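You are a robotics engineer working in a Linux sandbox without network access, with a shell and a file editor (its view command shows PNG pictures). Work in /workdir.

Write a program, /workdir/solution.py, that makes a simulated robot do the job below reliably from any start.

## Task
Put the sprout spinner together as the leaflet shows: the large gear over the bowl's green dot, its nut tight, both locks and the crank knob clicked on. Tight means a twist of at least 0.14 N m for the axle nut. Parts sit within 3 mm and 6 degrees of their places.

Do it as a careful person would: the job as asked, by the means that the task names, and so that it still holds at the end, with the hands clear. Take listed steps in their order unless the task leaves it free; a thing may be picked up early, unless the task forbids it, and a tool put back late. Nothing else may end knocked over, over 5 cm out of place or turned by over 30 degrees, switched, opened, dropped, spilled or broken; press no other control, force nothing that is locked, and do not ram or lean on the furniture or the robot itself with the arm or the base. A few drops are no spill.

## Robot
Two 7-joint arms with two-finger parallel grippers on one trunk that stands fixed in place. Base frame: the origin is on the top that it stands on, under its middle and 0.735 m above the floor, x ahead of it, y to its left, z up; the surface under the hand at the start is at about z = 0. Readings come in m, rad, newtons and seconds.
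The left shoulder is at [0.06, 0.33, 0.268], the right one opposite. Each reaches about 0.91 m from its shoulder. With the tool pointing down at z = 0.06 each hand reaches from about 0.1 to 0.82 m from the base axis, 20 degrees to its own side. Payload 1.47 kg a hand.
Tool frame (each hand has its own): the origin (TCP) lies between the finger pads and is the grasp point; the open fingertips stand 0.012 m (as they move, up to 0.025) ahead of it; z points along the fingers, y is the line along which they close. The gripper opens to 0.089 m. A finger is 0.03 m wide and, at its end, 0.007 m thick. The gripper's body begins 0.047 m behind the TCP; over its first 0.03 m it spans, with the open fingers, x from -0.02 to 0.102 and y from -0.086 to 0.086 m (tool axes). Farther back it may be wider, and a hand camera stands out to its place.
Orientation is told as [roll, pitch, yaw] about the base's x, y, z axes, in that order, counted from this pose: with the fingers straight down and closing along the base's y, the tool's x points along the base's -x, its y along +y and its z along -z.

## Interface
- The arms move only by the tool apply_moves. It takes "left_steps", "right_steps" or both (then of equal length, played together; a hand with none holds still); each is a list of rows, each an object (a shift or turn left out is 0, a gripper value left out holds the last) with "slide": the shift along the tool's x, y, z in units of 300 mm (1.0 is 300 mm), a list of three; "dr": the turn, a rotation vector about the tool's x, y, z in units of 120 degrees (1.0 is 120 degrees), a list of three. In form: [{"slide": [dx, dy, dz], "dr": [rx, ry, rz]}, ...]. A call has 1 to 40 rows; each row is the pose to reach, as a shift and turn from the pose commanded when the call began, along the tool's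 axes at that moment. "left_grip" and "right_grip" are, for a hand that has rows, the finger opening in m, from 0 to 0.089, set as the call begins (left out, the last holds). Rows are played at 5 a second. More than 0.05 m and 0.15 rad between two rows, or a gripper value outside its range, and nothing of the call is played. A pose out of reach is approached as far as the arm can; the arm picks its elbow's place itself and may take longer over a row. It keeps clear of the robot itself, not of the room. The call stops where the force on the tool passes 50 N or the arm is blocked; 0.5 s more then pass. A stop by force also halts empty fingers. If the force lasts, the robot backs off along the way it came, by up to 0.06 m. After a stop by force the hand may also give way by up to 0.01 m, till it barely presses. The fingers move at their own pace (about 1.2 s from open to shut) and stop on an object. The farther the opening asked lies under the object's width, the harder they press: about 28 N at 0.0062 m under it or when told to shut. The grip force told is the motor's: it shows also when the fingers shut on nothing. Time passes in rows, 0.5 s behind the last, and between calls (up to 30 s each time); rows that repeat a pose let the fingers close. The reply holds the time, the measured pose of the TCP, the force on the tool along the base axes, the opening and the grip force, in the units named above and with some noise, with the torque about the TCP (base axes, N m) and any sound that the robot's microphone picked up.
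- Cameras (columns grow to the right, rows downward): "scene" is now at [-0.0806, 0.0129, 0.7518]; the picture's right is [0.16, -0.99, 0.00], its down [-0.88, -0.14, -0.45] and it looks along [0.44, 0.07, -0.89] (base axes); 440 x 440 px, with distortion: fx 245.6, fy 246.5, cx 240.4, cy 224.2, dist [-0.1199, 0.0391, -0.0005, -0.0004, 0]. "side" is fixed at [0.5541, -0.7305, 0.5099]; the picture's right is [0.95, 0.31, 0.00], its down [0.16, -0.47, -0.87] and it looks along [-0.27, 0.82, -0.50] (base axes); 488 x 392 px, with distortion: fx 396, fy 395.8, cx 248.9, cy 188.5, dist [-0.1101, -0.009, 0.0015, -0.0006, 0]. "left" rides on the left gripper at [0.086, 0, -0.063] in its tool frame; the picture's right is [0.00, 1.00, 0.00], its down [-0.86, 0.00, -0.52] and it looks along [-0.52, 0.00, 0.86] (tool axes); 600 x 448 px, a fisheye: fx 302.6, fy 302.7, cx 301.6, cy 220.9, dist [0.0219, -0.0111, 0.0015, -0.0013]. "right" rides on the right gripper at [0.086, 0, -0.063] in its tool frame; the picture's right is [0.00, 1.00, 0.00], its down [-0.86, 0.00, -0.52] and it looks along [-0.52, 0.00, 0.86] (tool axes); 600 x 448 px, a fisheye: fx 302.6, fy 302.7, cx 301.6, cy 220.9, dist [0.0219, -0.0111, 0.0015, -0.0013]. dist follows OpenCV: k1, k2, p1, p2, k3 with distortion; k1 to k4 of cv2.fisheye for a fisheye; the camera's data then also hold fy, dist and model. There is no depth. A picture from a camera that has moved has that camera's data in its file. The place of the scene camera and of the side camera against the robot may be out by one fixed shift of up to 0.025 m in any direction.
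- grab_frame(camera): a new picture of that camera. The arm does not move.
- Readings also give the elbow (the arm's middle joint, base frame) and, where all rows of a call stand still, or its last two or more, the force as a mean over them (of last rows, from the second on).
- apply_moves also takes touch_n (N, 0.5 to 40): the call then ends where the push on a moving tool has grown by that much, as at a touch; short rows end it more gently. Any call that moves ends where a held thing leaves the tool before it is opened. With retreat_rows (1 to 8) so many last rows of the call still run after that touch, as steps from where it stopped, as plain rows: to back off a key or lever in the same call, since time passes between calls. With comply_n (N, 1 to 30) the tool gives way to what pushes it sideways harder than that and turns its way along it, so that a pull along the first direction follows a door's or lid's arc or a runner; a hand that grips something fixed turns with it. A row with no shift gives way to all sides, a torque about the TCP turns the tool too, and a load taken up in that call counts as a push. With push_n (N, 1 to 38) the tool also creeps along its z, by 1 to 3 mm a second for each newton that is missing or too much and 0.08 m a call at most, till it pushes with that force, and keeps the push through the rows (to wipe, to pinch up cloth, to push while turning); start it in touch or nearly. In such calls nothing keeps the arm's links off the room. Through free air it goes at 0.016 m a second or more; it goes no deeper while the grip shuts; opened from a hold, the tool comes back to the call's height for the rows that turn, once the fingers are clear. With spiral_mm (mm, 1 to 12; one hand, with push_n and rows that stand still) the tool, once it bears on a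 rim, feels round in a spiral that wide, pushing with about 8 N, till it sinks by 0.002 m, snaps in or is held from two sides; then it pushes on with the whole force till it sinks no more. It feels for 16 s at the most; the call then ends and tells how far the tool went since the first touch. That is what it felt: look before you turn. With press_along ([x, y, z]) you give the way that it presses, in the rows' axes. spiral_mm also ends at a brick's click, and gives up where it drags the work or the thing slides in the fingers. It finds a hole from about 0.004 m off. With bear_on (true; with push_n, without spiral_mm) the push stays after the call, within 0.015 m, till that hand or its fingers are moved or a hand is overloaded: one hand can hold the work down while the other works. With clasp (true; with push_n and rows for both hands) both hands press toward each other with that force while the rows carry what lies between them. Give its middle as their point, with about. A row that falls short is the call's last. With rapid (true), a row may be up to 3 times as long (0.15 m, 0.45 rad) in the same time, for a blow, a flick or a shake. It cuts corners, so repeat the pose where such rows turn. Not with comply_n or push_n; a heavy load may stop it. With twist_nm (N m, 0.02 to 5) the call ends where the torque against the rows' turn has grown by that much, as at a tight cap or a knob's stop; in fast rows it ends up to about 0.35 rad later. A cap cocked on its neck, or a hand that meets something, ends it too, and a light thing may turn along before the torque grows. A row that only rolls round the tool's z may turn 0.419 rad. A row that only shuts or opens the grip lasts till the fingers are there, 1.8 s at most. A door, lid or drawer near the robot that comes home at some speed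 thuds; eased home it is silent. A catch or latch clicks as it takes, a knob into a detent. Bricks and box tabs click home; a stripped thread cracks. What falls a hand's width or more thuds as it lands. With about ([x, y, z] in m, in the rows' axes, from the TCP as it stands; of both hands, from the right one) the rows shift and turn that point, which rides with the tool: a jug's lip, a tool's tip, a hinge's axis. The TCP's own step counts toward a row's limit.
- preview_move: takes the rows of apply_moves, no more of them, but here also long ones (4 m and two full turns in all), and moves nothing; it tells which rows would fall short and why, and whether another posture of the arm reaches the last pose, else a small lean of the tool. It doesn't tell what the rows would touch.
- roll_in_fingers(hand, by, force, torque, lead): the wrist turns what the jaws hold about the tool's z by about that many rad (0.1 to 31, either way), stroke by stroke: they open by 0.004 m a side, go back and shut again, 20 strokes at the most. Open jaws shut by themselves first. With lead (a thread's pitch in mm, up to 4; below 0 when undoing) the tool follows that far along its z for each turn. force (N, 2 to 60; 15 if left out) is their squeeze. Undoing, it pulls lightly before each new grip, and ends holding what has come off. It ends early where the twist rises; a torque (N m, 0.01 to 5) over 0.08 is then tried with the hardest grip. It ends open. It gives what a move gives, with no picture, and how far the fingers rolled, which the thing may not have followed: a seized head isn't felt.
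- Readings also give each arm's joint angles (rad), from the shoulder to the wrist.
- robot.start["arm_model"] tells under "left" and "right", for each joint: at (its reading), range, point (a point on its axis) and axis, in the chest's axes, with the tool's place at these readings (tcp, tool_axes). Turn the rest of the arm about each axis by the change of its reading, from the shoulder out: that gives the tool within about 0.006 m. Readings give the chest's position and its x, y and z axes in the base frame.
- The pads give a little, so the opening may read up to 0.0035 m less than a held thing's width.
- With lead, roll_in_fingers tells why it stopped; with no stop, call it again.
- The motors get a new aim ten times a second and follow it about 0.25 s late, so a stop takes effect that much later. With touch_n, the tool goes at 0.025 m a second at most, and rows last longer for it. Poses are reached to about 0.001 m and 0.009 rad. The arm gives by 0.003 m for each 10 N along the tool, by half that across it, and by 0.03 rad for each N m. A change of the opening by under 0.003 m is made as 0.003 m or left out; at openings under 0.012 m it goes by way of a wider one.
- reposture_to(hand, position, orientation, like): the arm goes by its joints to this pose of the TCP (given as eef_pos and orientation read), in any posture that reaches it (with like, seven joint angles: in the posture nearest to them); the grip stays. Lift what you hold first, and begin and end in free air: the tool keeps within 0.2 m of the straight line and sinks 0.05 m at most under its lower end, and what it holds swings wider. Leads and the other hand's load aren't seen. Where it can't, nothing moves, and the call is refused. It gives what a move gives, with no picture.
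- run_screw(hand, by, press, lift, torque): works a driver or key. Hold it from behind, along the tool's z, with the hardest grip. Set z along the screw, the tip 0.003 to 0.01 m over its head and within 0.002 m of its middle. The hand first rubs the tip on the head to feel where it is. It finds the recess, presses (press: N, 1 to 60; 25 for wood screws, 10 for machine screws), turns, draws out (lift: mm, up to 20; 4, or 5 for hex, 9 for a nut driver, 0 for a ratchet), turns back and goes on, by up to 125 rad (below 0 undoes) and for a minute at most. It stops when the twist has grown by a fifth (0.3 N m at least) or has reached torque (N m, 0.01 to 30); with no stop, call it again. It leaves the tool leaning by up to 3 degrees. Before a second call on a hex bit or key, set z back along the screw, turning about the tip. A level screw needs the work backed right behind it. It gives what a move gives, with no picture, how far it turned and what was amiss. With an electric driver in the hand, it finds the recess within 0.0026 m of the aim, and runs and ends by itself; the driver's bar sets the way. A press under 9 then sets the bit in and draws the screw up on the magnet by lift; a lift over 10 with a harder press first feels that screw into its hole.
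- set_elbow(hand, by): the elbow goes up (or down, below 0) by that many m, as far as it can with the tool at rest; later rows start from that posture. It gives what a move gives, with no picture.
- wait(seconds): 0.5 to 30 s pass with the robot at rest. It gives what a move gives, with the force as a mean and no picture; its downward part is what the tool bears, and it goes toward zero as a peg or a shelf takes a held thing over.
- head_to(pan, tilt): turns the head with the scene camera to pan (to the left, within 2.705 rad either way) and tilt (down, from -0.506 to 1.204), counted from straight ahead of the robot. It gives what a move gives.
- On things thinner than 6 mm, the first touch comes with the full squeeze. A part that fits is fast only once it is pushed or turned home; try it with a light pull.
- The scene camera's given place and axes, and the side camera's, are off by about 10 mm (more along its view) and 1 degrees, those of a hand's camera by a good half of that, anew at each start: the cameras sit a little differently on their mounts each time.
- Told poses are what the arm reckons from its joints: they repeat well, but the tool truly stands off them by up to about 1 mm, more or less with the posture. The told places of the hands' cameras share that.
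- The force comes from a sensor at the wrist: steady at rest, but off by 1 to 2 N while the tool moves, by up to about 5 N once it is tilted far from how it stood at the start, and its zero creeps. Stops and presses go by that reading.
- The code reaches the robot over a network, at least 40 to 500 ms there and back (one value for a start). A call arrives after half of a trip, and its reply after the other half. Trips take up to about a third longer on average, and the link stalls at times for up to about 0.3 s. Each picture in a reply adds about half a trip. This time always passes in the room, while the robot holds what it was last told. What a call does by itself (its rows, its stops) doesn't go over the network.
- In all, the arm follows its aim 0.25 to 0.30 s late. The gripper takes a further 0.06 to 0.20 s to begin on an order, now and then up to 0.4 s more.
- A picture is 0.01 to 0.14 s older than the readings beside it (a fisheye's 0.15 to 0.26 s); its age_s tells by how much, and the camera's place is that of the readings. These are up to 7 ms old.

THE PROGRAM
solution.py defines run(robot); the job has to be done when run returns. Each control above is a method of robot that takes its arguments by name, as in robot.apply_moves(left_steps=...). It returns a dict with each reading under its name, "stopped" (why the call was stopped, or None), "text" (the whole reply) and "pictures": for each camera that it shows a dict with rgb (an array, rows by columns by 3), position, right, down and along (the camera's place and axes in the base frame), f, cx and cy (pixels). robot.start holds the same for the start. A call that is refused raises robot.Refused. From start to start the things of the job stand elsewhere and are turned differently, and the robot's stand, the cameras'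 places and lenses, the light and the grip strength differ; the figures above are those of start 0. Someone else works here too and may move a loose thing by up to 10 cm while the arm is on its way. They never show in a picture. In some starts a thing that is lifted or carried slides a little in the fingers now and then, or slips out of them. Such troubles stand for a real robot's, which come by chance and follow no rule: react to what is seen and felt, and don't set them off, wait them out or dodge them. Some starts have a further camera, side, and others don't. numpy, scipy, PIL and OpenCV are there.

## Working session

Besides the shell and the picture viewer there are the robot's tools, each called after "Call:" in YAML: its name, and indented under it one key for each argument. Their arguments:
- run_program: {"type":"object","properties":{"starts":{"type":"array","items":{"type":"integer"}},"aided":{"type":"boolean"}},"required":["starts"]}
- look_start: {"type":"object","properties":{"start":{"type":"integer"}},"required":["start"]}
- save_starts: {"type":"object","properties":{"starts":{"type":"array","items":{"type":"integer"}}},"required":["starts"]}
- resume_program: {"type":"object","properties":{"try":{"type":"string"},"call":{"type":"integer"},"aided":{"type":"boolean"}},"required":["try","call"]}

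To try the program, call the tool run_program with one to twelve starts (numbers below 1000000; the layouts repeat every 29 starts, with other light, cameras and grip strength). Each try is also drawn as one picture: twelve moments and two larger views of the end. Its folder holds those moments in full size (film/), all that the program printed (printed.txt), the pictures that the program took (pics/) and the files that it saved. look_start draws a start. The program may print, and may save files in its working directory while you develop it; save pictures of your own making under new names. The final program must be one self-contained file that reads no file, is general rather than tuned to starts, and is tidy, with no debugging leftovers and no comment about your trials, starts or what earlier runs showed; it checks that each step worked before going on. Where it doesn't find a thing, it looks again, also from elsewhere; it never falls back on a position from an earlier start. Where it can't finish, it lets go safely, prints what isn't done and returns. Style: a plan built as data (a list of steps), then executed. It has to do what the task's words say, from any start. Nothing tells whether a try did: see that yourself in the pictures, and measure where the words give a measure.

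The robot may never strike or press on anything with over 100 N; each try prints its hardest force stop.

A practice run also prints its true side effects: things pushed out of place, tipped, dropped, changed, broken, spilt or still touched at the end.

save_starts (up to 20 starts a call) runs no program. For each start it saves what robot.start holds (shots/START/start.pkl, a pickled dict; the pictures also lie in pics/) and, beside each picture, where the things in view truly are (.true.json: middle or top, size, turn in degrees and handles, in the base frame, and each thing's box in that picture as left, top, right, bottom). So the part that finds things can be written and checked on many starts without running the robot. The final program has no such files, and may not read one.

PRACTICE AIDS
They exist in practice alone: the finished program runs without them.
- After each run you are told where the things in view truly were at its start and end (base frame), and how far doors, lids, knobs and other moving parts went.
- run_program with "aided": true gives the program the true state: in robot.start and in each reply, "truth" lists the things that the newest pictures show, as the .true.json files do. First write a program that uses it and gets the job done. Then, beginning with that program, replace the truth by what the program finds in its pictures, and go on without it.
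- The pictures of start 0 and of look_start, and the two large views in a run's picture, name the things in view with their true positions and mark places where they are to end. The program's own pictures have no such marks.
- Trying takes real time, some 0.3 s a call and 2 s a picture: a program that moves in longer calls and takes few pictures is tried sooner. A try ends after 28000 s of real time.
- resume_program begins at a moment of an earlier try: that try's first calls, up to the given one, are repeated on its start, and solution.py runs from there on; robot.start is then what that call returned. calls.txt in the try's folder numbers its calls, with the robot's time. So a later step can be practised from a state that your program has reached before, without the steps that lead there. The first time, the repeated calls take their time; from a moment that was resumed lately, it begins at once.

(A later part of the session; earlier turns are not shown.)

```bash
cd /workdir; cat dev/src/60_room.py dev/src/70_motion.py
```

```text
# ---------------------------------------------------------------- the room

CELL = 0.01
CORNER = np.array([-0.5, -1.2, 0])
GROUND = np.moveaxis(np.indices((140, 240, 1))[..., 0], 0, -1) * CELL + CORNER
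WORK_STRIP = GROUND[(abs(GROUND[..., 0] - 0.3) < 0.2) & (abs(GROUND[..., 1]) < 0.7)]
ROBOT_HALF_WIDTH = 0.465
TALLEST = 0.29
FAR = 0.08

FLANGE = Kind('flange', 'white', (rod(0, 14, 67),))
POLE = Kind('pole', 'black', (rod(0, 130, 50), rod(50, 130, 1, core=(110, 28)), rod(130, 800, 35, 120, at=(-20, 0))))
POLE_BALLS = np.array([(0, 0, z, 50) for z in range(10, 400, 40)] + [(x, 0, 90, 48) for x in (-90, -45, 45, 90)]) * MM


def cell_of(points):
    return (points - CORNER) / CELL


def bare_ground(view, things):
    """For each cell of the ground, whether the view has it in sight, and whether it shows table or a known thing."""
    known = sum(view.silhouette(thing.kind.solids + thing.kind.metal, thing.pose, 6) for thing in things) > 0
    uv = view.project(GROUND)
    seen = sample(view.seen, uv) > 0.99
    return seen, seen & (sample(np.maximum(view.colour('bare'), known), uv) > 0.4)


def main_patches(mask):
    patches, _ = ndimage.label(mask)
    sizes = np.bincount(patches.ravel())
    return mask & (sizes > 0.2 * sizes[1:].max(initial=0))[patches]


class Room:
    """What stands on and round the table besides the known things, carved out along the lines of sight to bare table.

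    Walls are taken to rise wherever the table ends. The first chart is rough, and each later one adds to the last.
    """

    def __init__(self, views, things, earlier=None):
        self.rough = earlier is None
        seen, bare = zip(*(bare_ground(view, things) for view in views))
        table = ndimage.binary_opening(ndimage.binary_closing(2 * np.sum(bare, 0) > np.sum(seen, 0)), iterations=2)
        self.table = main_patches(table & (GROUND[..., 0] > 0.05))
        if not self.table.any():
            raise Trouble('the table is not in view')
        raised = ndimage.binary_opening(~self.table & (GROUND[..., 0] > 0.14), np.ones((5, 5)))
        heights = TALLEST * ndimage.binary_dilation(raised, mask=~self.table, iterations=3)
        for view, mask in zip(views, bare):
            landings = (mask & self.table).astype(np.float32)
            for z in np.arange(0.02, min(TALLEST, view.eye[2] - 0.05), 0.02):
                landing = view.eye + (GROUND + z * Z - view.eye) * view.eye[2] / (view.eye[2] - z)
                heights = np.where(sample(landings, cell_of(landing)[..., 1::-1]) > 0.99, np.minimum(heights, z), heights)
        heights = ndimage.grey_closing(ndimage.grey_opening(heights, 2), 3)
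        self.heights = np.where(self.within_walls(0.04 if self.rough else 0.01), heights, 1.0)
        if earlier and not earlier.rough:
            self.table, self.heights = self.table | earlier.table, np.minimum(self.heights, earlier.heights)
        levels = np.arange(0, TALLEST + 0.2, CELL)
        self.field = (ndimage.distance_transform_edt(self.heights[..., None] <= levels) - 0.5) * CELL

    def within_walls(self, margin):
        x, y = GROUND[..., 0], GROUND[..., 1]
        hull = cv2.fillConvexPoly(np.zeros(x.shape, np.uint8), cv2.convexHull(np.int32(np.argwhere(self.table)[:, ::-1])), 1)
        hull[x[:, 0] < 0.35] = hull[abs(x[:, 0] - 0.25) < 0.1].any(0)
        return (cv2.erode(hull, disk(margin / CELL)) > 0) | (abs(y) < ROBOT_HALF_WIDTH) & (x < 0.5)

    def distance(self, points):
        return ndimage.map_coordinates(self.field, np.moveaxis(cell_of(points), -1, 0), order=1, mode='nearest')
# ---------------------------------------------------------------- moving the arms

ROW_STEP, ROW_SWING = 0.04, 0.11
GOOD_CLEARANCE, LEAST_CLEARANCE = 0.025, 0.01
SEARCH_LINES = (0.33, 0.2, 0.42)


def apart(a, b):
    """The least distance between two sets of balls."""
    between = length(a[..., :, None, :3] - b[..., None, :, :3]) - a[..., :, None, 3] - b[..., None, :, 3]
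    return between.min((-1, -2))


def tightness(clearance, least, good):
    """A cost from 0 at a good clearance to 1 at the least that will do, and infinite below that."""
    return np.where(clearance < least, np.inf, ramp(clearance, good, least))


def screened(options, *tests):
    """The sum of the costs that the tests give, each test seeing only the options that are still possible."""
    cost = np.zeros(len(options))
    for test in tests:
        possible = np.isfinite(cost)
        if possible.any():
            cost[possible] += test(options[possible])
    return cost


def joint_path(stops):
    return np.concatenate([np.linspace(a, b, math.ceil(abs(b - a).max() / 0.04), endpoint=False)
                           for a, b in zip(stops, stops[1:])] + [stops[-1:]])


class Link:
    """The robot's controls, its latest readings, and how many parts it has heard click on and not pop off again."""

    def __init__(self, robot):
        self.robot, self.reading, self.clicks = robot, robot.start, 0

    def call(self, control, **arguments):
        try:
            reply = getattr(self.robot, control)(**arguments)
        except self.robot.Refused as refusal:
            raise Blocked(f'{control} was refused: {refusal}') from refusal
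        if control != 'grab_frame':
            self.reading = reply
        sounds = ' '.join(re.findall(r'heard:(.*)', reply['text']))
        self.clicks = max(self.clicks + bool(re.search('snap|click', sounds)) - ('pop' in sounds), 0)
        return reply


class Arm:
    """One arm with its gripper and camera.

    `load` is the thing it holds, by which `band`; `hold` is that thing's pose in the tool, and `grip` the tool pose on it
    that was planned. `dead_ends` are postures that the arm did not get to.
    """

    def __init__(self, name, link):
        start = link.reading
        self.name, self.link = name, link
        self.chain = Chain(start['arm_model'][name], start['chest position'], start['chest axes'])
        self.base = self.chain.shoulder * [1, 1, 0]
        self.camera = Camera()
        self.lens = inverse(self.tool) @ told_frame(start['pictures'][name])
        self.load = self.band = self.hold = self.grip = None
        self.force_at_rest, self.dead_ends = 0.0, []

    def read(self, what):
        return np.array(self.link.reading[f'{self.name}_{what}'])

    @property
    def q(self):
        return self.read('joint angles')

    @property
    def gap(self):
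        return float(np.clip(self.read('finger_gap'), 0, WIDEST))

    @property
    def tool(self):
        turned = Rotation.from_euler('xyz', self.read('orientation')).as_matrix()
        return pose(turned @ FINGERS_DOWN, self.read('eef_pos') + self.camera.offset)

    def hand(self):
        """Balls that fill the hand and what it holds, in the tool frame."""
        held = [moved_balls(self.hold, self.load.kind.skin[::3])] if self.load else []
        return np.concatenate([hand_balls(self.gap)] + held)

    def bulk(self, q):
        """A few balls that fill the whole arm and what it holds."""
        held = [[*carry(self.hold, self.load.kind.middle), self.load.kind.extent]] if self.load else []
        return np.concatenate([*self.chain.balls(q), moved_balls(self.chain.forward(q), np.array([*HAND_BULK, *held]))], -2)

    def command(self, control, **arguments):
        reply = self.link.call(control, **arguments)
        if self.load:
            thing, thing.pose = self.load, self.tool @ self.hold
            if self.gap < self.band.shut - 5 * MM:
                self.load, thing.pose, thing.fallen = None, shift(-thing.bottom * Z) @ thing.pose, True
                raise Trouble(f'the {thing.kind.name} slipped out of the fingers')
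        return reply

    def play(self, poses, grip=None, **options):
        """Takes the tool through the poses, a row for each."""
        if grip is not None:
            options[f'{self.name}_grip'] = float(grip)
        ways = [untwist(inverse(self.tool) @ T).round(6) for T in poses]
        rows = [{'slide': (way[:3] / 0.3).tolist(), 'dr': (way[3:] / (120 * DEG)).tolist()} for way in ways]
        return self.command('apply_moves', **{f'{self.name}_steps': rows}, **options)

    def go(self, target, step=ROW_STEP, swing=ROW_SWING, rest=1, **options):
        """Moves the tool in a straight line. The elbow drifts meanwhile, so this is for short ways."""
        return self.play(line(self.tool, target, step, swing) + [target] * rest, **options)

    def settle(self, target):
        """Takes up what the tool is still off a pose, and notes the force reading in free air."""
        for _ in range(2):
            if self.miss(target) > 0.6 * MM:
                self.go(target)
        self.force_at_rest = self.read('contact_force')[2]

    def feel_to(self, target, step, force):
        """Moves straight to a pose in rows of a given length, and tells whether a touch ended the move."""
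        poses = line(self.tool, target, step, 0.02) + [target]
        return any(self.play(poses[i:i + 40], touch_n=force)['stopped'] for i in range(0, len(poses), 40))

    def press(self, force, poses=None, lean=np.zeros(3), **options):
        """Pushes downward with a force, on the spot or while going through some poses."""
        return self.play(poses or [self.tool] * 6, push_n=float(np.clip(force + self.force_at_rest, 1, 38)),
                         press_along=(unit(lean - Z) @ self.tool[:3, :3]).tolist(), **options)

    def swing_to(self, q, target):
        """Moves the joints evenly to a posture, in legs of under half a turn that keep the tool near the straight line."""
        tcp = place_of(self.chain.forward(np.linspace(self.q, q, 9)))
        bulge, sag = length(tcp - np.linspace(tcp[0], tcp[-1], 9)).max(), min(tcp[[0, -1], 2]) - tcp[:, 2].min()
        if bulge > 0.12 or sag > 0.03 or abs(q - self.q).max() > math.pi:
            halfway = (self.q + q) / 2
            self.swing_to(halfway, self.chain.forward(halfway))
            return self.swing_to(q, target)
        reply = self.command('reposture_to', hand=self.name, position=(place_of(target) - self.camera.offset).tolist(),
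                             orientation=euler_angles(target[:3, :3] @ FINGERS_DOWN), like=q.tolist())
        if reply['stopped'] or self.miss(target) > 8 * MM:
            raise Blocked(f'the {self.name} arm was stopped on its way: {reply["stopped"]}')

    def follow(self, stops, target=None):
        for q in stops[1:-1]:
            if min(abs(q - self.q).max(), abs(q - stops[-1]).max()) > 0.03:
                self.dead_ends.append(q)
                self.swing_to(q, self.chain.forward(q))
                self.dead_ends.pop()
        self.swing_to(stops[-1], self.chain.forward(stops[-1]) if target is None else target)

    def miss(self, target):
        """How far the tool stands off a pose, a turn counting by what it does 0.05 m away."""
        way = untwist(inverse(self.tool) @ target)
        return length(way[:3]) + 0.05 * length(way[3:])

    def set_fingers(self, gap):
        return self.play([self.tool], grip=gap)

    def facing(self, target, distance, azimuth, pitch):
        """The tool poses that put the target in the middle of the hand camera's picture."""
        R = turn(Z, azimuth) @ turn(Y, pitch) @ FINGERS_DOWN
        return pose(R, target - R @ carry(self.lens, distance * Z)).reshape(-1, 4, 4)

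    def raised(self, q, height):
        tool = self.chain.forward(q)
        above = q if tool[2, 3] >= height else self.chain.posture(shift(Z * (height - tool[2, 3])) @ tool)
        return above if above is not None and abs(above - q).max() < 1.5 else None

    def resting(self, azimuth, radius, height, like):
        """A posture with the fingers down and the last joint as in `like`."""
        q = self.chain.posture(pose(turn(Z, math.pi) @ FINGERS_DOWN, self.base + radius * X + height * Z))
        return np.r_[q[0] + azimuth * self.chain.axis[0, 2], q[1:6], like[6]]

    def routes(self, goal):
        """Lists of postures that lead to the goal, the plainest first."""
        start, middle = self.q, (self.q + goal) / 2
        ends = [angle_about(Z, X, place_of(self.chain.forward(q)) - self.base) for q in (start, goal)]
        detours = [[]] + [[self.resting(np.mean(ends), *via, middle)] for via in ((0.42, 0.3), (0.32, 0.36))]
        detours += [[self.resting(azimuth, *via, q) for azimuth, q in zip(ends, (start, goal))]
                    for via in ((0.42, 0.3), (0.55, 0.33), (0.3, 0.3))]
        for detour in detours:
            for leave, arrive in ((0, 0), (0.18, 0), (0, 0.18), (0.18, 0.18), (0.25, 0.25), (0.33, 0.33)):
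                stops = [start, self.raised(start, leave), *detour, self.raised(goal, arrive), goal]
                if all(q is not None and all(abs(q - dead).max() > 0.05 for dead in self.dead_ends) for q in stops[1:-1]):
                    yield stops


class Workspace:
    """Both arms and all that they must keep clear of."""

    def __init__(self, robot):
        self.link = Link(robot)
        self.arms = [Arm(name, self.link) for name in ('left', 'right')]
        self.fixtures = [Thing(POLE, pose())] + [Thing(FLANGE, shift(arm.base)) for arm in self.arms]
        self.columns = np.concatenate([arm.chain.column for arm in self.arms])
        self.keep_out = np.concatenate([arm.chain.keep_out for arm in self.arms])
        self.boards, self.parts, self.room = [], [], None
        self.mounted, self.overview, self.setbacks, self.empty_places = [], [], [], []
        self.start_balls, self.dice = self.robot_balls(), np.random.default_rng(0)
        self.search_lines, self.failures = itertools.cycle(SEARCH_LINES), 0

    def tightness(self, clearance, least, good):
        """As the function of that name, but making do with less room the more often the present step has failed."""
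        return tightness(clearance, least * max(0.8 ** self.failures, 0.4), good)

    @property
    def loose(self):
        return [thing for thing in self.parts if thing not in self.mounted]

    @property
    def clicks_wanted(self):
        return sum(thing.kind in CLICKING for thing in self.mounted)

    def mounted_part(self, kind):
        return next(thing for thing in self.mounted if thing.kind is kind)

    def on_spinner(self, thing):
        return bool(self.mounted) and thing.middle[2] > 0.03 and length((thing.middle - self.mounted[0].middle)[:2]) < 0.115

    def other(self, arm):
        return self.arms[arm is self.arms[0]]

    def robot_balls(self):
        return np.concatenate([self.columns, POLE_BALLS] + [group for arm in self.arms for group in (
            [[*arm.base, 0.06]], *arm.chain.balls(arm.q), moved_balls(arm.tool, hand_balls(arm.gap)))])

    def clearance(self, balls, ignore=(), far=FAR):
        """How far sets of balls stay from the table and all that stands on it, up to `far`."""
        points, radii = balls[..., :3].reshape(-1, 3), balls[..., 3].ravel()
        distance, reach = np.minimum(points[:, 2], self.room.distance(points)), radii.max() + far
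        low, high = points.min(0) - reach, points.max(0) + reach
        for thing in self.fixtures + self.boards + self.parts:
            lowest, highest = thing.box
            if thing not in ignore and (lowest < high).all() and (highest > low).all():
                near = np.flatnonzero(points[:, 2] - radii < highest[2] + far)
                near = near[length(points[near] - np.clip(points[near], lowest, highest)) < radii[near] + far]
                distance[near] = np.minimum(distance[near], thing.kind.distance(carry(inverse(thing.pose), points[near])))
        return np.minimum((distance - radii).reshape(balls.shape[:-1]).min(-1), far)

    def arm_clearance(self, arm, q, gap):
        """How far an arm stays from the room, from both columns and from itself.

        The robot itself keeps its fingers out of a wider zone round the columns, whose edge counts as the least clearance.
        """
        (inner, outer), tool = arm.chain.balls(q), arm.chain.forward(q)
        hand, fingers = moved_balls(tool, hand_balls(gap)[::2]), moved_balls(tool, finger_balls(gap))
        other = self.other(arm).chain
        shoulder = np.r_[other.column, [[*other.shoulder, 0.08]]]
        return np.min([self.clearance(outer, [arm.load]), apart(outer, shoulder), apart(hand, shoulder),
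                       apart(hand, arm.chain.column), apart(hand, inner), apart(fingers, self.keep_out) + LEAST_CLEARANCE], 0)

    def posture_clearance(self, arm, q):
        hand = moved_balls(arm.chain.forward(q), arm.hand())
        return np.minimum(self.clearance(hand, [arm.load]), self.arm_clearance(arm, q, arm.gap))

    def route_clearance(self, arm, stops, avoid=None):
        """The least clearance along a route, leaving aside the stretches that just lead out of a tight end."""
        path = joint_path(stops)
        clearance = self.posture_clearance(arm, path)
        if avoid is not None:
            clearance = np.minimum(clearance, apart(arm.bulk(path), avoid))
        tcp = place_of(arm.chain.forward(path))
        eased = np.min([clearance[end] - 2 * MM + 0.15 * length(tcp - tcp[end]) for end in (0, -1)], 0)
        return clearance[clearance < eased].min(initial=FAR)

    def free_routes(self, arm, goal, avoid=None):
        """The plain routes with good clearance, then those with just enough, and then roundabout ones."""
        tight = []
        for stops in arm.routes(goal):
            clearance = self.route_clearance(arm, stops, avoid)
            if clearance > GOOD_CLEARANCE:
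                yield stops
            elif clearance > LEAST_CLEARANCE:
                tight.append((-clearance, len(tight), stops))
        yield from (stops for _, _, stops in sorted(tight))
        detours = [[arm.q, *vias, goal] for vias in itertools.product(*(self.ways_out(arm, q, avoid) for q in (arm.q, goal)))]
        for stops in sorted(detours, key=lambda stops: abs(np.diff(stops, axis=0)).max(1).sum())[:80]:
            if self.route_clearance(arm, stops, avoid) > LEAST_CLEARANCE:
                yield stops

    def ways_out(self, arm, end, avoid):
        """Some roomy postures, picked at random, to which there is a free way from a given one."""
        spread = np.linspace(0.15, 1.2, 300)[:, None] * [1, 1, 0, 1, 1, 1, 0.5]
        q = end + spread * self.dice.normal(size=spread.shape)
        q = q[np.isfinite(arm.chain.strain(q))]
        q = q[self.posture_clearance(arm, q) > 0.045]
        return [via for via in q[::1 + len(q) // 40] if self.route_clearance(arm, [end, via], avoid) > LEAST_CLEARANCE]

    def make_way(self, idle, swept):
        """Parks the idle arm where the working one, sweeping through these balls, will not come."""
        if apart(idle.bulk(idle.q), swept) > 0.04:
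            return True
        working, side = self.other(idle), np.sign(idle.base[1])
        spots = np.array([idle.resting(side * azimuth * DEG, radius, height, idle.q) for azimuth in range(-30, 110, 15)
                          for radius, height in ((0.3, 0.36), (0.42, 0.36), (0.3, 0.55))])
        room = apart(idle.bulk(spots), swept)
        merit = np.minimum(room, 0.2) - 0.04 * abs(spots - idle.q).max(1)
        good = np.flatnonzero((room > 5 * MM) & (self.posture_clearance(idle, spots) > GOOD_CLEARANCE))
        for q in spots[good[np.argsort(-merit[good])][:4]]:
            for stops in self.free_routes(idle, q, working.bulk(working.q)):
                idle.follow(stops)
                return True
        return False

    def travel(self, arm, target, then=()):
        """Takes an arm to a tool pose, with room to go on to the poses `then`. A pose that it fails at is remembered."""
        self.setbacks.append((arm, target))
        goal, *onward = arm.chain.postures(np.array([target, *then]))
        if not np.isfinite([goal, *onward]).all():
            raise Blocked(f'the {arm.name} arm does not reach there')
        for stops in itertools.islice(self.free_routes(arm, goal), 4):
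            swept = arm.bulk(np.array([*joint_path(stops)[::3], goal, *onward])).reshape(-1, 4)
            if self.make_way(self.other(arm), swept):
                arm.follow(stops, target)
                self.setbacks.pop()
                return
        raise Blocked(f'the {arm.name} arm has no free way')

    def misgivings(self, arm, tools):
        """A cost for tool poses that resemble those at which the arm has failed."""
        cost = np.zeros(len(tools))
        for _, failed in filter(lambda setback: setback[0] is arm, self.setbacks):
            cost += 3 * np.exp(-(length(place_of(tools - failed)) / 0.1) ** 2 - ((tools - failed)[:, :3, :3] ** 2).sum((1, 2)))
        return cost

    def effort(self, arm, tools):
        """A cost for bringing the arm to each of these tool poses; infinite where it cannot be there."""
        def posture_cost(q):
            return 0.25 * abs(q - arm.q).max(1) + 2 * self.tightness(self.posture_clearance(arm, q), LEAST_CLEARANCE, 0.04)

        return screened(arm.chain.postures(tools), arm.chain.strain, posture_cost)

    def reach_best(self, options, then=lambda tool: []):
        """Takes an arm to the cheapest that it can get to of some tool poses, given as (arm, poses, costs)."""
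        choices = [(arm, tools, costs + self.effort(arm, tools)) for arm, tools, costs in options]
        for _ in range(4):
            ranked = [(arm, tools, costs + self.misgivings(arm, tools)) for arm, tools, costs in choices]
            arm, tools, costs = min(ranked, key=lambda choice: choice[2].min())
            if np.isfinite(costs.min()):
                with contextlib.suppress(Blocked):
                    self.travel(arm, tools[costs.argmin()], then(tools[costs.argmin()]))
                    return arm
        raise Blocked('no arm gets to where it is needed')

    def snap(self, arm):
        picture = self.link.call('grab_frame', camera=arm.name)['pictures'][arm.name]
        return View(picture, arm.camera, self.robot_balls())
```

```bash
cd /workdir; cat dev/src/75_grips.py dev/src/80_looking.py
```

```text
# ---------------------------------------------------------------- planning grips

BACK_OFF, LIFT = 0.065, 0.05
RELAY_COST, TOPPLING_COST, SPARE_BAND_COST = 4.0, 2.0, 3.0


def leaning_grips(kind, band, lean):
    """The best grips with the tool at one lean to the part's axis, for several heights of the fingertips above what
    the part stands or lies on. Each is a tool pose in the part's frame and a cost for how poorly it holds."""
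    contact = np.linspace([*band.at, band.z[0]], [*band.at, band.z[1]], 41) * MM
    tip, R = fingertip(band.shut), turn(Y, lean) @ FINGERS_DOWN
    aside, depth = np.array(list(itertools.product(np.arange(-14, 14.1), np.arange(0, 12, 0.5)))).T * MM
    tools = pose(R, contact[20] - apply(R, aside[:, None] * X + (tip - depth)[:, None] * Z))
    x, _, z = np.moveaxis(carry(inverse(tools), contact), -1, 0)
    inset = np.min([PAD_HALF_WIDTH - abs(x), tip - z, z - tip + PAD_LENGTH], 0)
    held = ramp(inset, 0, 5 * MM).mean(1) * length(contact[-1] - contact[0])
    cost = np.where(held > 1.2 * MM, 7 * MM / (held + 1e-9), np.inf) + 25 * abs(aside)
    way_in = np.concatenate([finger_balls(band.ajar) - [0, 0, back, 0] for back in np.linspace(0, BACK_OFF, 9)])
    for balls, least, good in ((finger_balls(band.shut), -1, -0.9), (way_in, 1, 2.5), (np.array(BODY) * MM, 8, 15)):
        cost += tightness((kind.distance(carry(tools, balls[:, :3])) - balls[:, 3]).min(1), least * MM, good * MM)
    corners = carry(tools, np.array([[side * PAD_HALF_WIDTH, 0, tip] for side in (-1, 1)]))
    standing = (corners[..., 2] if math.cos(lean) > 0 else kind.height - corners[..., 2]).min(1)
    lying = kind.radius - (corners[..., 0] * np.sign(R[0, 2])).max(1)
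    choices = [np.where((standing > a * MM) & (lying > b * MM), cost, np.inf)
               for a in (-np.inf, 1.6, 2.6, 4.5) for b in (-np.inf, 1.6, 3, 5)]
    return [(tools[i], cost[i]) for i in sorted({choice.argmin() for choice in choices if np.isfinite(choice.min())})]


@functools.cache
def grips(kind, band):
    leans = np.arange(-180, 180, 15) if kind.small else np.arange(-52.5, 53, 7.5)
    leans = np.r_[leans, leans + 180] if kind is LARGE_GEAR else leans
    tools, costs = map(np.array, zip(*(grip for lean in leans for grip in leaning_grips(kind, band, lean * DEG))))
    if kind.eared:
        return np.concatenate([tools, about(np.r_[band.at, 0] * MM, spin(Z, math.pi)) @ tools]), np.tile(costs, 2)
    return tools, costs + SPARE_BAND_COST * kind.bands.index(band)


def alike(kind, T):
    """The poses of a part that are as good as this one for taking hold of it."""
    if kind is LARGE_GEAR:
        return T @ spin(Z, circle(kind.teeth))
    return T[None] if kind.eared else squared(T) @ spin(Z, circle(24 if abs(T[2, 2]) > 0.5 else 72))


def hand_cost(space, thing, band, tools):
    """A cost for how little room a hand has to shut on a thing at these tool poses, and to come and go."""
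    fingers = np.concatenate([finger_balls(band.shut), finger_balls(band.ajar)])
    way_in = np.concatenate([finger_balls(band.ajar)[::2] - [0, 0, back, 0] for back in (0.012, 0.03, BACK_OFF)])
    body = np.concatenate([np.array(BODY) * MM - [0, 0, back, 0] for back in (0, BACK_OFF)])

    def over_table(poses):
        balls = np.concatenate([finger_balls(band.ajar), body[:len(BODY)]])
        return np.where((poses[:, 2, :3] @ balls[:, :3].T + poses[:, 2, 3:] > balls[:, 3]).all(1), 0, np.inf)

    def room_for(balls, least, good):
        return lambda poses: space.tightness(space.clearance(moved_balls(poses, balls), [thing], good), least, good)

    return screened(tools, over_table, room_for(body, 8 * MM, 22 * MM), room_for(fingers, MM, 3 * MM),
                    room_for(way_in, 2 * MM, 6 * MM))


def arm_cost(space, arm, band, tools, detours):
    """A cost for how hard it is for an arm to be at these tool poses, and to go from there to each of their detours."""
    def cramp(gap):
        return lambda q: 2 * space.tightness(space.arm_clearance(arm, q, gap), LEAST_CLEARANCE, 0.04)

    q = arm.chain.postures(tools)
    cost = screened(q, arm.chain.strain, cramp(band.ajar))
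    for detour in detours:
        possible = np.isfinite(cost)
        if possible.any():
            there = arm.chain.postures(detour(tools[possible]))
            jump = np.where(abs(there - q[possible]).max(1) < 1.2, 0, np.inf)
            cost[possible] += jump + 0.3 * screened(there, arm.chain.strain, cramp(band.shut))
    return cost + space.misgivings(arm, backed(tools))


def backed(tools):
    return tools @ shift(-BACK_OFF * Z)


@dataclass
class Site:
    """A pose in which a part is to be taken or put down.

    `lift` is how far straight above it the part is carried, `sweep` how far it is turned to and fro there, and
    `upright` whether the tool has to be along the part's axis. A part that topples when let go ends at the pose `after`.
    """
    pose: np.ndarray
    lift: float = LIFT
    sweep: float = 0.0
    upright: bool = False
    after: np.ndarray = None

    def costs(self, space, thing, band, arms, tools):
        """For each of the arms, a cost for holding the thing here by a band at each of these tool poses."""
        turns = [about(place_of(self.pose), spin(Z, side * self.sweep)) for side in (-1, 1) if self.sweep]

        def along_axis(poses):
            off = length(carry(inverse(poses), place_of(self.pose) + np.outer([0, 0.04], Z))[..., :2]).max(1)
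            return np.where(off < 3 * MM, 0, np.inf) if self.upright else 0.6 * np.arccos(np.clip(-poses[:, 2, 2], -1, 1))

        def room_when(motion):
            return lambda poses: hand_cost(space, thing, band, motion @ poses) / (1 + len(turns))

        hand = screened(tools, along_axis, *map(room_when, [pose(), *turns])) + TOPPLING_COST * (self.after is not None)
        detours = [backed] + [motion.__matmul__ for motion in [shift(self.lift * Z), *turns]]
        costs, possible = np.tile(hand, (len(arms), 1)), np.isfinite(hand)
        for arm, cost in zip(arms, costs):
            cost[possible] += arm_cost(space, arm, band, tools[possible], detours) if possible.any() else 0
        return costs

    def table(self, space, thing):
        """For each arm and each of the part's grips, the least cost here and the tool pose that has it."""
        tables = []
        for band in thing.kind.bands:
            tools = alike(thing.kind, self.pose)[:, None] @ grips(thing.kind, band)[0]
            costs = self.costs(space, thing, band, space.arms, tools.reshape(-1, 4, 4)).reshape(2, *tools.shape[:2])
            tables.append((costs.min(1), tools[costs.argmin(1), np.arange(tools.shape[1])]))
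        return [np.concatenate(column, 1) for column in zip(*tables)]


def free_spots(space, thing):
    """Level places with room for a thing and the hand round it: one near the thing, and one that both arms reach well."""
    places = GROUND[(abs(GROUND[..., 0] - 0.32) < 0.14) & (abs(GROUND[..., 1]) < 0.6)]
    places = places[abs(board_distance(space.boards, places)) > thing.kind.extent + 0.012]
    room = np.min([space.room.distance(places + 0.02 * Z)] + [
        length((places - other.middle)[:, :2]) - other.kind.extent
        for other in space.parts + space.fixtures[1:] if other is not thing], 0) - thing.kind.extent
    reach = np.array([abs(length(places - arm.base) - 0.38) for arm in space.arms])
    spots = []
    for remoteness in (reach.min(0) + 0.5 * length(places - thing.middle), reach.max(0)):
        cost = 0.25 * tightness(room, 0.015, 0.08) + remoteness
        if np.isfinite(cost.min(initial=np.inf)):
            spots.append(places[cost.argmin()])
    return [spot + ground_at(space.boards, spot) * Z for spot in spots]


def resting_sites(space, thing):
    """Ways to put a thing down for a new grip: upright, aslant and, if it is far over, so that it topples back."""
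    kind, sites = thing.kind, []
    ways = [(0, 0, yaw) for yaw in circle(8 if kind.eared else 1) if kind is not KNOB]
    tilts = [(tilt, tilt) for tilt in kind.lying[:1] if kind.small or tilt_of(thing.pose) > math.pi / 2]
    tilts += [kind.toppling] * bool(tilt_of(thing.pose) > kind.toppling[0] * DEG)
    ways += [(*pair, azimuth) for pair in tilts for azimuth in circle(8)]
    for spot, (*pair, azimuth) in itertools.product(free_spots(space, thing), ways):
        before, after = (resting_pose(kind, attitude(tilt * DEG, azimuth), spot * [1, 1, 0], spot[2]) for tilt in pair)
        sites.append(Site(before, after=after if pair[0] != pair[1] else None))
    return sites


def present_site(space, thing):
    """The site where a thing is now, with a lift that takes it clear of the spinner if it is on or in that."""
    return Site(thing.pose, max(0.135 - thing.bottom, 0.03) if space.on_spinner(thing) else LIFT)


def next_move(space, thing, seat):
    """The first move of the cheapest way to the seat: the arm, its band and tool pose, and the site to take the thing to."""
    bands, hold_cost = zip(*((band, cost) for band in thing.kind.bands for cost in grips(thing.kind, band)[1]))
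    (here, tools), there = present_site(space, thing).table(space, thing), seat.table(space, thing)[0] + hold_cost
    sites, onward = [seat], [there]
    if (here + there).min() > RELAY_COST + there.min() + 2:
        rests = resting_sites(space, thing)
        puts = np.array([site.table(space, thing)[0] for site in rests]).reshape(-1, *there.shape)
        takes = np.array([put if site.after is None else Site(site.after).table(space, thing)[0]
                          for site, put in zip(rests, puts)]).reshape(puts.shape)
        to_go = (takes + there).min((1, 2)) + RELAY_COST
        between = (takes[:, None] + hold_cost + puts).min((2, 3)) + RELAY_COST
        for _ in range(2):
            to_go = np.minimum(to_go, (between + to_go).min(1, initial=np.inf))
        sites, onward = sites + rests, onward + list(puts + hold_cost + to_go[:, None, None])
    total = here + np.array(onward)
    if not np.isfinite(total.min()):
        raise Trouble(f'no grip on the {thing.kind.name} leads to its seat')
    site, arm, grip = np.unravel_index(total.argmin(), total.shape)
    return space.arms[arm], bands[grip], tools[arm, grip], sites[site]
# ---------------------------------------------------------------- looking

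TABLE_LOW, TABLE_HIGH = np.array([-0.06, -1.05]), np.array([0.66, 1.05])
SURE, LIKELY, PLAUSIBLE = 0.42, 0.33, 0.27
STRAIGHT_DOWN = 0.54
SEARCH_RADIUS = 0.13


def from_above(directions):
    return 2 * ramp(directions[:, 2], 0.99, 0.8) + 3 * ramp(directions[:, 2], 0.8, 0.5)


def from_aside(views, point, elevation=52 * DEG):
    """A cost for directions of view that prefers a slant and a new side."""
    def cost(directions):
        nearest = np.max([directions @ unit(view.eye - point) for view in views], 0)
        return 3 * abs(np.arcsin(directions[:, 2]) - elevation) + 6 * ramp(nearest, math.cos(40 * DEG), math.cos(15 * DEG))
    return cost


def from_near(direction):
    return lambda directions: 8 * (1 - directions @ unit(direction))


def look_at(space, point, distance, preference, thing=None):
    """A picture of a point from whichever free hand gets one most easily, with a `preference` for where from."""
    options = []
    for arm, farther in itertools.product([arm for arm in space.arms if not arm.load], (0, 0.05, 0.11)):
        tools = arm.facing(point, distance + farther, circle(18)[:, None], STRAIGHT_DOWN + 0.27 * np.arange(-3, 3))
        directions = unit(place_of(tools @ arm.lens) - point)
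        sight = point + directions[:, None] * np.linspace(0.03, distance, 12)[:, None]
        sight = np.concatenate([sight, np.zeros(sight.shape[:-1] + (1,))], -1)
        free = np.minimum(space.clearance(sight, [thing]), apart(sight, space.columns))
        whim = min(space.failures, 3) * space.dice.random(len(tools))
        options.append((arm, tools, preference(directions) + 15 * farther + 3 * ramp(free, 0.012, 0) + whim))
    return space.snap(space.reach_best(options))


def view_of(space, thing, view):
    """The view less all that may hide the thing: parts mounted after it, and others that are nearer to the camera."""
    below = (space.mounted if space.on_spinner(thing) else []) + [thing]
    below = below[:below.index(thing) + 1]
    hiders = [other for other in space.parts if other not in below and (
        other in space.mounted and thing in space.mounted or length(other.middle - view.eye) < length(thing.middle - view.eye))]
    bowl = next((other for other in below if other.kind is BOWL), None)
    return view.without(hiders, bowl if bowl is not thing and thing.middle[2] < BOWL.height + 0.01 else None)


def look_twice(space, thing):
    """A picture of a thing from above and one from aside."""
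    distance = 0.15 + 0.6 * thing.kind.radius
    views = [look_at(space, thing.middle, distance, from_above, thing)]
    return views + [look_at(space, thing.middle, distance, from_aside(views, thing.middle), thing)]


def photograph_table(space):
    """Overlapping pictures of the whole table, taken from the hands along a line ahead of the robot, each time another."""
    ahead, span, views = next(space.search_lines), GROUND[space.room.table][:, 1], []
    for aside in (0.42, 0.2, 0, -0.2, -0.42):
        point = np.array([ahead, (span.min() + span.max()) / 2 + aside, 0])
        azimuths = (np.arange(-40, 41, 20) + np.array([[0], [180]])).reshape(-1, 1) * DEG
        options = [(arm, arm.facing(point, 0.44, azimuths, np.array([0.4, STRAIGHT_DOWN])), 0) for arm in space.arms]
        with contextlib.suppress(Blocked):
            views.append(space.snap(space.reach_best(options)))
            views[-1].learn_cast(WORK_STRIP)
    if len(views) < 3:
        raise Trouble('the hands get too few pictures of the table')
    return views


def nearest_views(views, point):
    return sorted(views, key=lambda view: length(view.eye - point) + 1 - view.sees(point + 0.03 * heading(circle(8))).mean())


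def promise(space, kind, place):
    """From 0 to 1: less for a place inside something else, behind the arms, or where a close look has led to nothing."""
    looks = sum(length((place - empty)[:2]) < 0.03 for empty in space.empty_places)
    free = ramp(space.room.distance(place[None])[0], -0.012, 0.025) if kind.small else 1
    return free * ramp(place[0], 0, 0.06) * 0.25 ** looks


def take_stock(space, kind):
    """Lists one more loose part of a kind, at a rough pose, if one shows in the pictures of the whole table."""
    views = [view.without(space.parts) for view in space.overview]
    candidates = sorted([(likeness * promise(space, kind, place), place) for likeness, place in
                         sightings(kind, views, TABLE_LOW, TABLE_HIGH)[:12]], key=lambda candidate: -candidate[0])
    best, best_merit = None, 0.015
    for likeness, place in candidates[:4 if kind.small else 8]:
        if likeness * 0.8 > best_merit:
            found = recognise(kind, place, nearest_views(views, place)[:1], space.boards)
            merit = likeness * found.quality ** 0.7 * (kind.small or kind.colour != 'white' or found.quality > 0.24)
            if merit > best_merit:
                best, best_merit = found, merit
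    if best:
        space.parts.append(Thing(kind, best.pose))


def chart_table(space):
    """Finds the boards and the missing parts in the pictures of the whole table, and charts what else stands there."""
    missing = list(PARTS)
    for thing in space.parts:
        missing.remove(thing.kind)
    space.boards = space.boards or find_boards(space.overview, TABLE_LOW, TABLE_HIGH)
    for kind in [kind for kind in missing if not kind.small]:
        take_stock(space, kind)
    space.room = Room(space.overview, space.parts + space.boards, space.room)
    for kind in [kind for kind in missing if kind.small]:
        take_stock(space, kind)


def search_table(space):
    """Strikes off the loose parts that have no tries left, and looks over the table if any part is missing."""
    for thing in space.loose:
        if thing.tries <= 0:
            space.parts.remove(thing)
            space.empty_places.append(thing.middle)
    if space.room and not space.room.rough and len(space.parts) < len(PARTS):
        space.overview = photograph_table(space)
        chart_table(space)


def first_look(space):
    """Charts the room from the pictures at the start, and then the table from the hands."""
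    cameras = {arm.name: arm.camera for arm in space.arms}
    views = [View(picture, cameras.get(name) or Camera(), space.start_balls)
             for name, picture in space.link.robot.start['pictures'].items()]
    for view in views:
        view.learn_cast(WORK_STRIP)
    space.room = Room(views, [])
    for arm in space.arms:
        arm.set_fingers(WIDEST)
    space.overview = photograph_table(space)
    chart_table(space)


def calibrate(space, arm, bowl):
    """Learns how a hand's camera sits on its mount, from pictures of the bowl taken while the hand turns above it."""
    out = (bowl.middle - arm.base) * [1, 1, 0]
    place = arm.base + unit(out) * np.clip(length(out), 0.3, 0.6) + 0.215 * Z
    azimuths = angle_about(Z, X, -out) + np.array([-2.3, -0.77, 0.77, 2.3]) * np.sign(arm.q[6] or 1)
    stops = [pose(turn(Z, azimuth + np.array([0, -0.2, 0.2])) @ FINGERS_DOWN, place) for azimuth in azimuths]
    views = []
    for tools in stops + [arm.facing(place_of(bowl.pose) + BOWL.height * Z, 0.17, circle(12), STRAIGHT_DOWN)]:
        with contextlib.suppress(Blocked):
            views.append(space.snap(space.reach_best([(arm, tools, 0)])))
    far = [view for view in space.overview if view.camera is arm.camera]
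    for group, reaches in ((views, (16, 12, 8, 6, 5)), (views + far, (3, 2, 2, 1.5))):
        bowl.pose = fit(BOWL, bowl.pose, group, slack(8, 0, 0, 5), reaches, camera=arm.camera).pose
        for view in views + far:
            view.mask_robot()
    if len(views) < 3 or min(fit(BOWL, bowl.pose, [view], slack(0.5), (2, 2)).quality for view in views) < PLAUSIBLE:
        arm.camera.mount = pose()
        raise Lost(bowl, f'the {arm.name} camera does not show it where it was')
    return place_of(fit(BOWL, bowl.pose, views, slack(8, 0, 0, 5), FINE).pose)


def calibrate_cameras(space):
    """Calibrates both hands, shifts their told places so that they agree on where the bowl is, and charts the table anew."""
    bowl = next_part(space, BOWL)
    places = np.array([calibrate(space, arm, bowl) for arm in space.arms])
    if length(places[0] - places[1]) > 6 * MM:
        raise Lost(bowl, 'the hands do not agree on where it is')
    for arm, place in zip(space.arms, places):
        arm.camera.offset = places.mean(0) - place
    space.parts, space.boards = [bowl], []
    chart_table(space)


def next_part(space, kind, near=np.zeros(3)):
    """The loose part of a kind that is nearest to a place. One that is not on the table may have fallen into the spinner."""
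    if not any(thing.kind is kind for thing in space.loose):
        if not space.mounted:
            raise Trouble(f'the {kind.name} is not in sight')
        space.parts.append(Thing(kind, shift(0.05 * Z) @ space.mounted[0].pose, fallen=True))
    return min([thing for thing in space.loose if thing.kind is kind], key=lambda thing: length(thing.middle - near))


def fits_nearby(space, thing, views):
    """Fits of a loose part: where it was last seen, anywhere near on the table, and then in or on the spinner."""
    kind, middle = thing.kind, thing.middle
    if thing.bottom > 3 * BOARD_TOP or space.on_spinner(thing):
        yield refine(kind, thing.pose, [view_of(space, thing, view) for view in views], slack(3, 4, 8, 10))
    others = [other for other in space.parts if other is not thing]
    table = [view.without([other for other in others if other.kind is kind
                           or length(other.middle - view.eye) < length(middle - view.eye)]) for view in views]
    level = min(middle[2], BOARD_TOP + kind.extent) + 3 * MM if kind.height < 0.05 else None
    places = [place for _, place in sightings(kind, table, middle - SEARCH_RADIUS, middle + SEARCH_RADIUS, level)[:3]]
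    places.sort(key=lambda place: length(place - middle))
    if not places or length((places[0] - middle)[:2]) > 5 * MM:
        places.insert(0, middle)
    for place in places:
        yield recognise(kind, place, table, space.boards)
    if len(views) > 1 and space.mounted and length((middle - space.mounted[0].middle)[:2]) < 0.1 + SEARCH_RADIUS:
        hiders = [other for other in others if other.kind is kind or other not in space.mounted]
        yield recognise_aloft(kind, space.mounted[0].middle, [view.without(hiders) for view in views])


def best_nearby(space, thing, views):
    """The first sure fit of a loose part or, failing one, the best."""
    best = Fit(thing.pose)
    for found in fits_nearby(space, thing, views):
        best = max(best, found, key=lambda other: other.quality)
        if best.quality > SURE:
            break
    return best


def check_neighbours(space, thing, views):
    """Brings the poses of the loose parts round a thing up to date."""
    for other in space.loose:
        if other is not thing and length(other.middle - thing.middle) < 0.2:
            showing = [view for view in views if view_of(space, other, view).sees(other.middle)[0]]
            if showing and max(coverage(other.kind, other.pose, view) for view in showing) < 0.3:
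                found = best_nearby(space, other, showing)
                if found.quality > SURE:
                    other.pose = found.pose


def locate(space, thing):
    """Sets a loose part's pose from close pictures, looking from farther off while it does not show."""
    kind, distance = thing.kind, 0.15 + 0.6 * thing.kind.radius
    for wider in (0.14 * thing.fallen, 0.1, 0):
        views = []
        for _ in range(2):
            preference = from_aside(views, thing.middle) if views else from_above
            views.append(look_at(space, thing.middle, distance + wider, preference, thing))
            found = best_nearby(space, thing, views)
            if found.quality > PLAUSIBLE:
                thing.pose, wider = found.pose, 0
        thing.fallen = False
        if found.quality > LIKELY and all(
                fit(kind, thing.pose, [view_of(space, thing, view)], slack(0.5, 0.5), (2, 2)).quality > 0.18 for view in views):
            check_neighbours(space, thing, views)
            return find_open_end(space, thing, views) if kind is LOCK else None
    raise Lost(thing, 'it is not where it was seen')


def find_open_end(space, thing, views):
    """Turns a lock's pose end for end if its bore shows at the top, looking along it if neither end shows."""
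    for _ in range(3):
        evidence = hole_evidence(thing.kind, thing.pose, [view_of(space, thing, view) for view in views])
        if abs(evidence) > 0.4:
            thing.pose = thing.pose @ about(thing.kind.middle, spin(X, math.pi * (evidence < 0)))
            return
        axis, fresh = axis_of(thing.pose), from_aside(views, thing.middle, 40 * DEG)
        views.append(look_at(space, thing.middle, 0.15, lambda d: fresh(d) + 8 * (1 - abs(d @ axis)), thing))
    raise Trouble(f'the ends of the {thing.kind.name} cannot be told apart')


def dot_evidence(space, bowl, T, view):
    """Up to 1 where a view shows the green dot where this pose of the bowl has it, down to -1 where it shows none."""
    spot, outward = carry(T, GREEN_DOT), unit(-T[:3, 1] - 0.18 * Z)
    view = view.without([thing for thing in space.parts if thing is not bowl and dot(thing.middle - spot, outward) > 0])
    patch = carry(T, GREEN_DOT + np.array(list(itertools.product(range(-6, 7, 2), [0], range(-6, 7, 2)))) * MM)
    green = (sample(view.colour('green'), view.project(patch)) > 0.5).mean()
    return view.sees(patch).all() * ramp(unit(view.eye - spot) @ outward, 0.1, 0.4) * (2 * ramp(green, 0.02, 0.2) - 1)


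def find_green_dot(space):
    """Finds the bowl, with its pose turned so that the green dot is where GREEN_DOT says."""
    bowl = next_part(space, BOWL)
    locate(space, bowl)
    near, far = sorted([bowl.pose, bowl.pose @ spin(Z, math.pi)], key=lambda T: carry(T, GREEN_DOT)[0])
    evidence = 0
    for T, sign in ((near, 1), (far, -1)):
        view = look_at(space, carry(T, GREEN_DOT), 0.18, from_near(Z - T[:3, 1]), bowl)
        if fit(BOWL, T, [view], slack(1, 0, 0, 1), FINE).quality < 0.2:
            raise Trouble('the bowl is not where it was seen')
        evidence += sign * dot_evidence(space, bowl, T, view)
        if evidence > 0.6:
            break
    if abs(evidence) < 0.6:
        raise Trouble('the green dot does not show on either side of the bowl')
    bowl.pose, space.mounted = near if evidence > 0 else far, [bowl]
```

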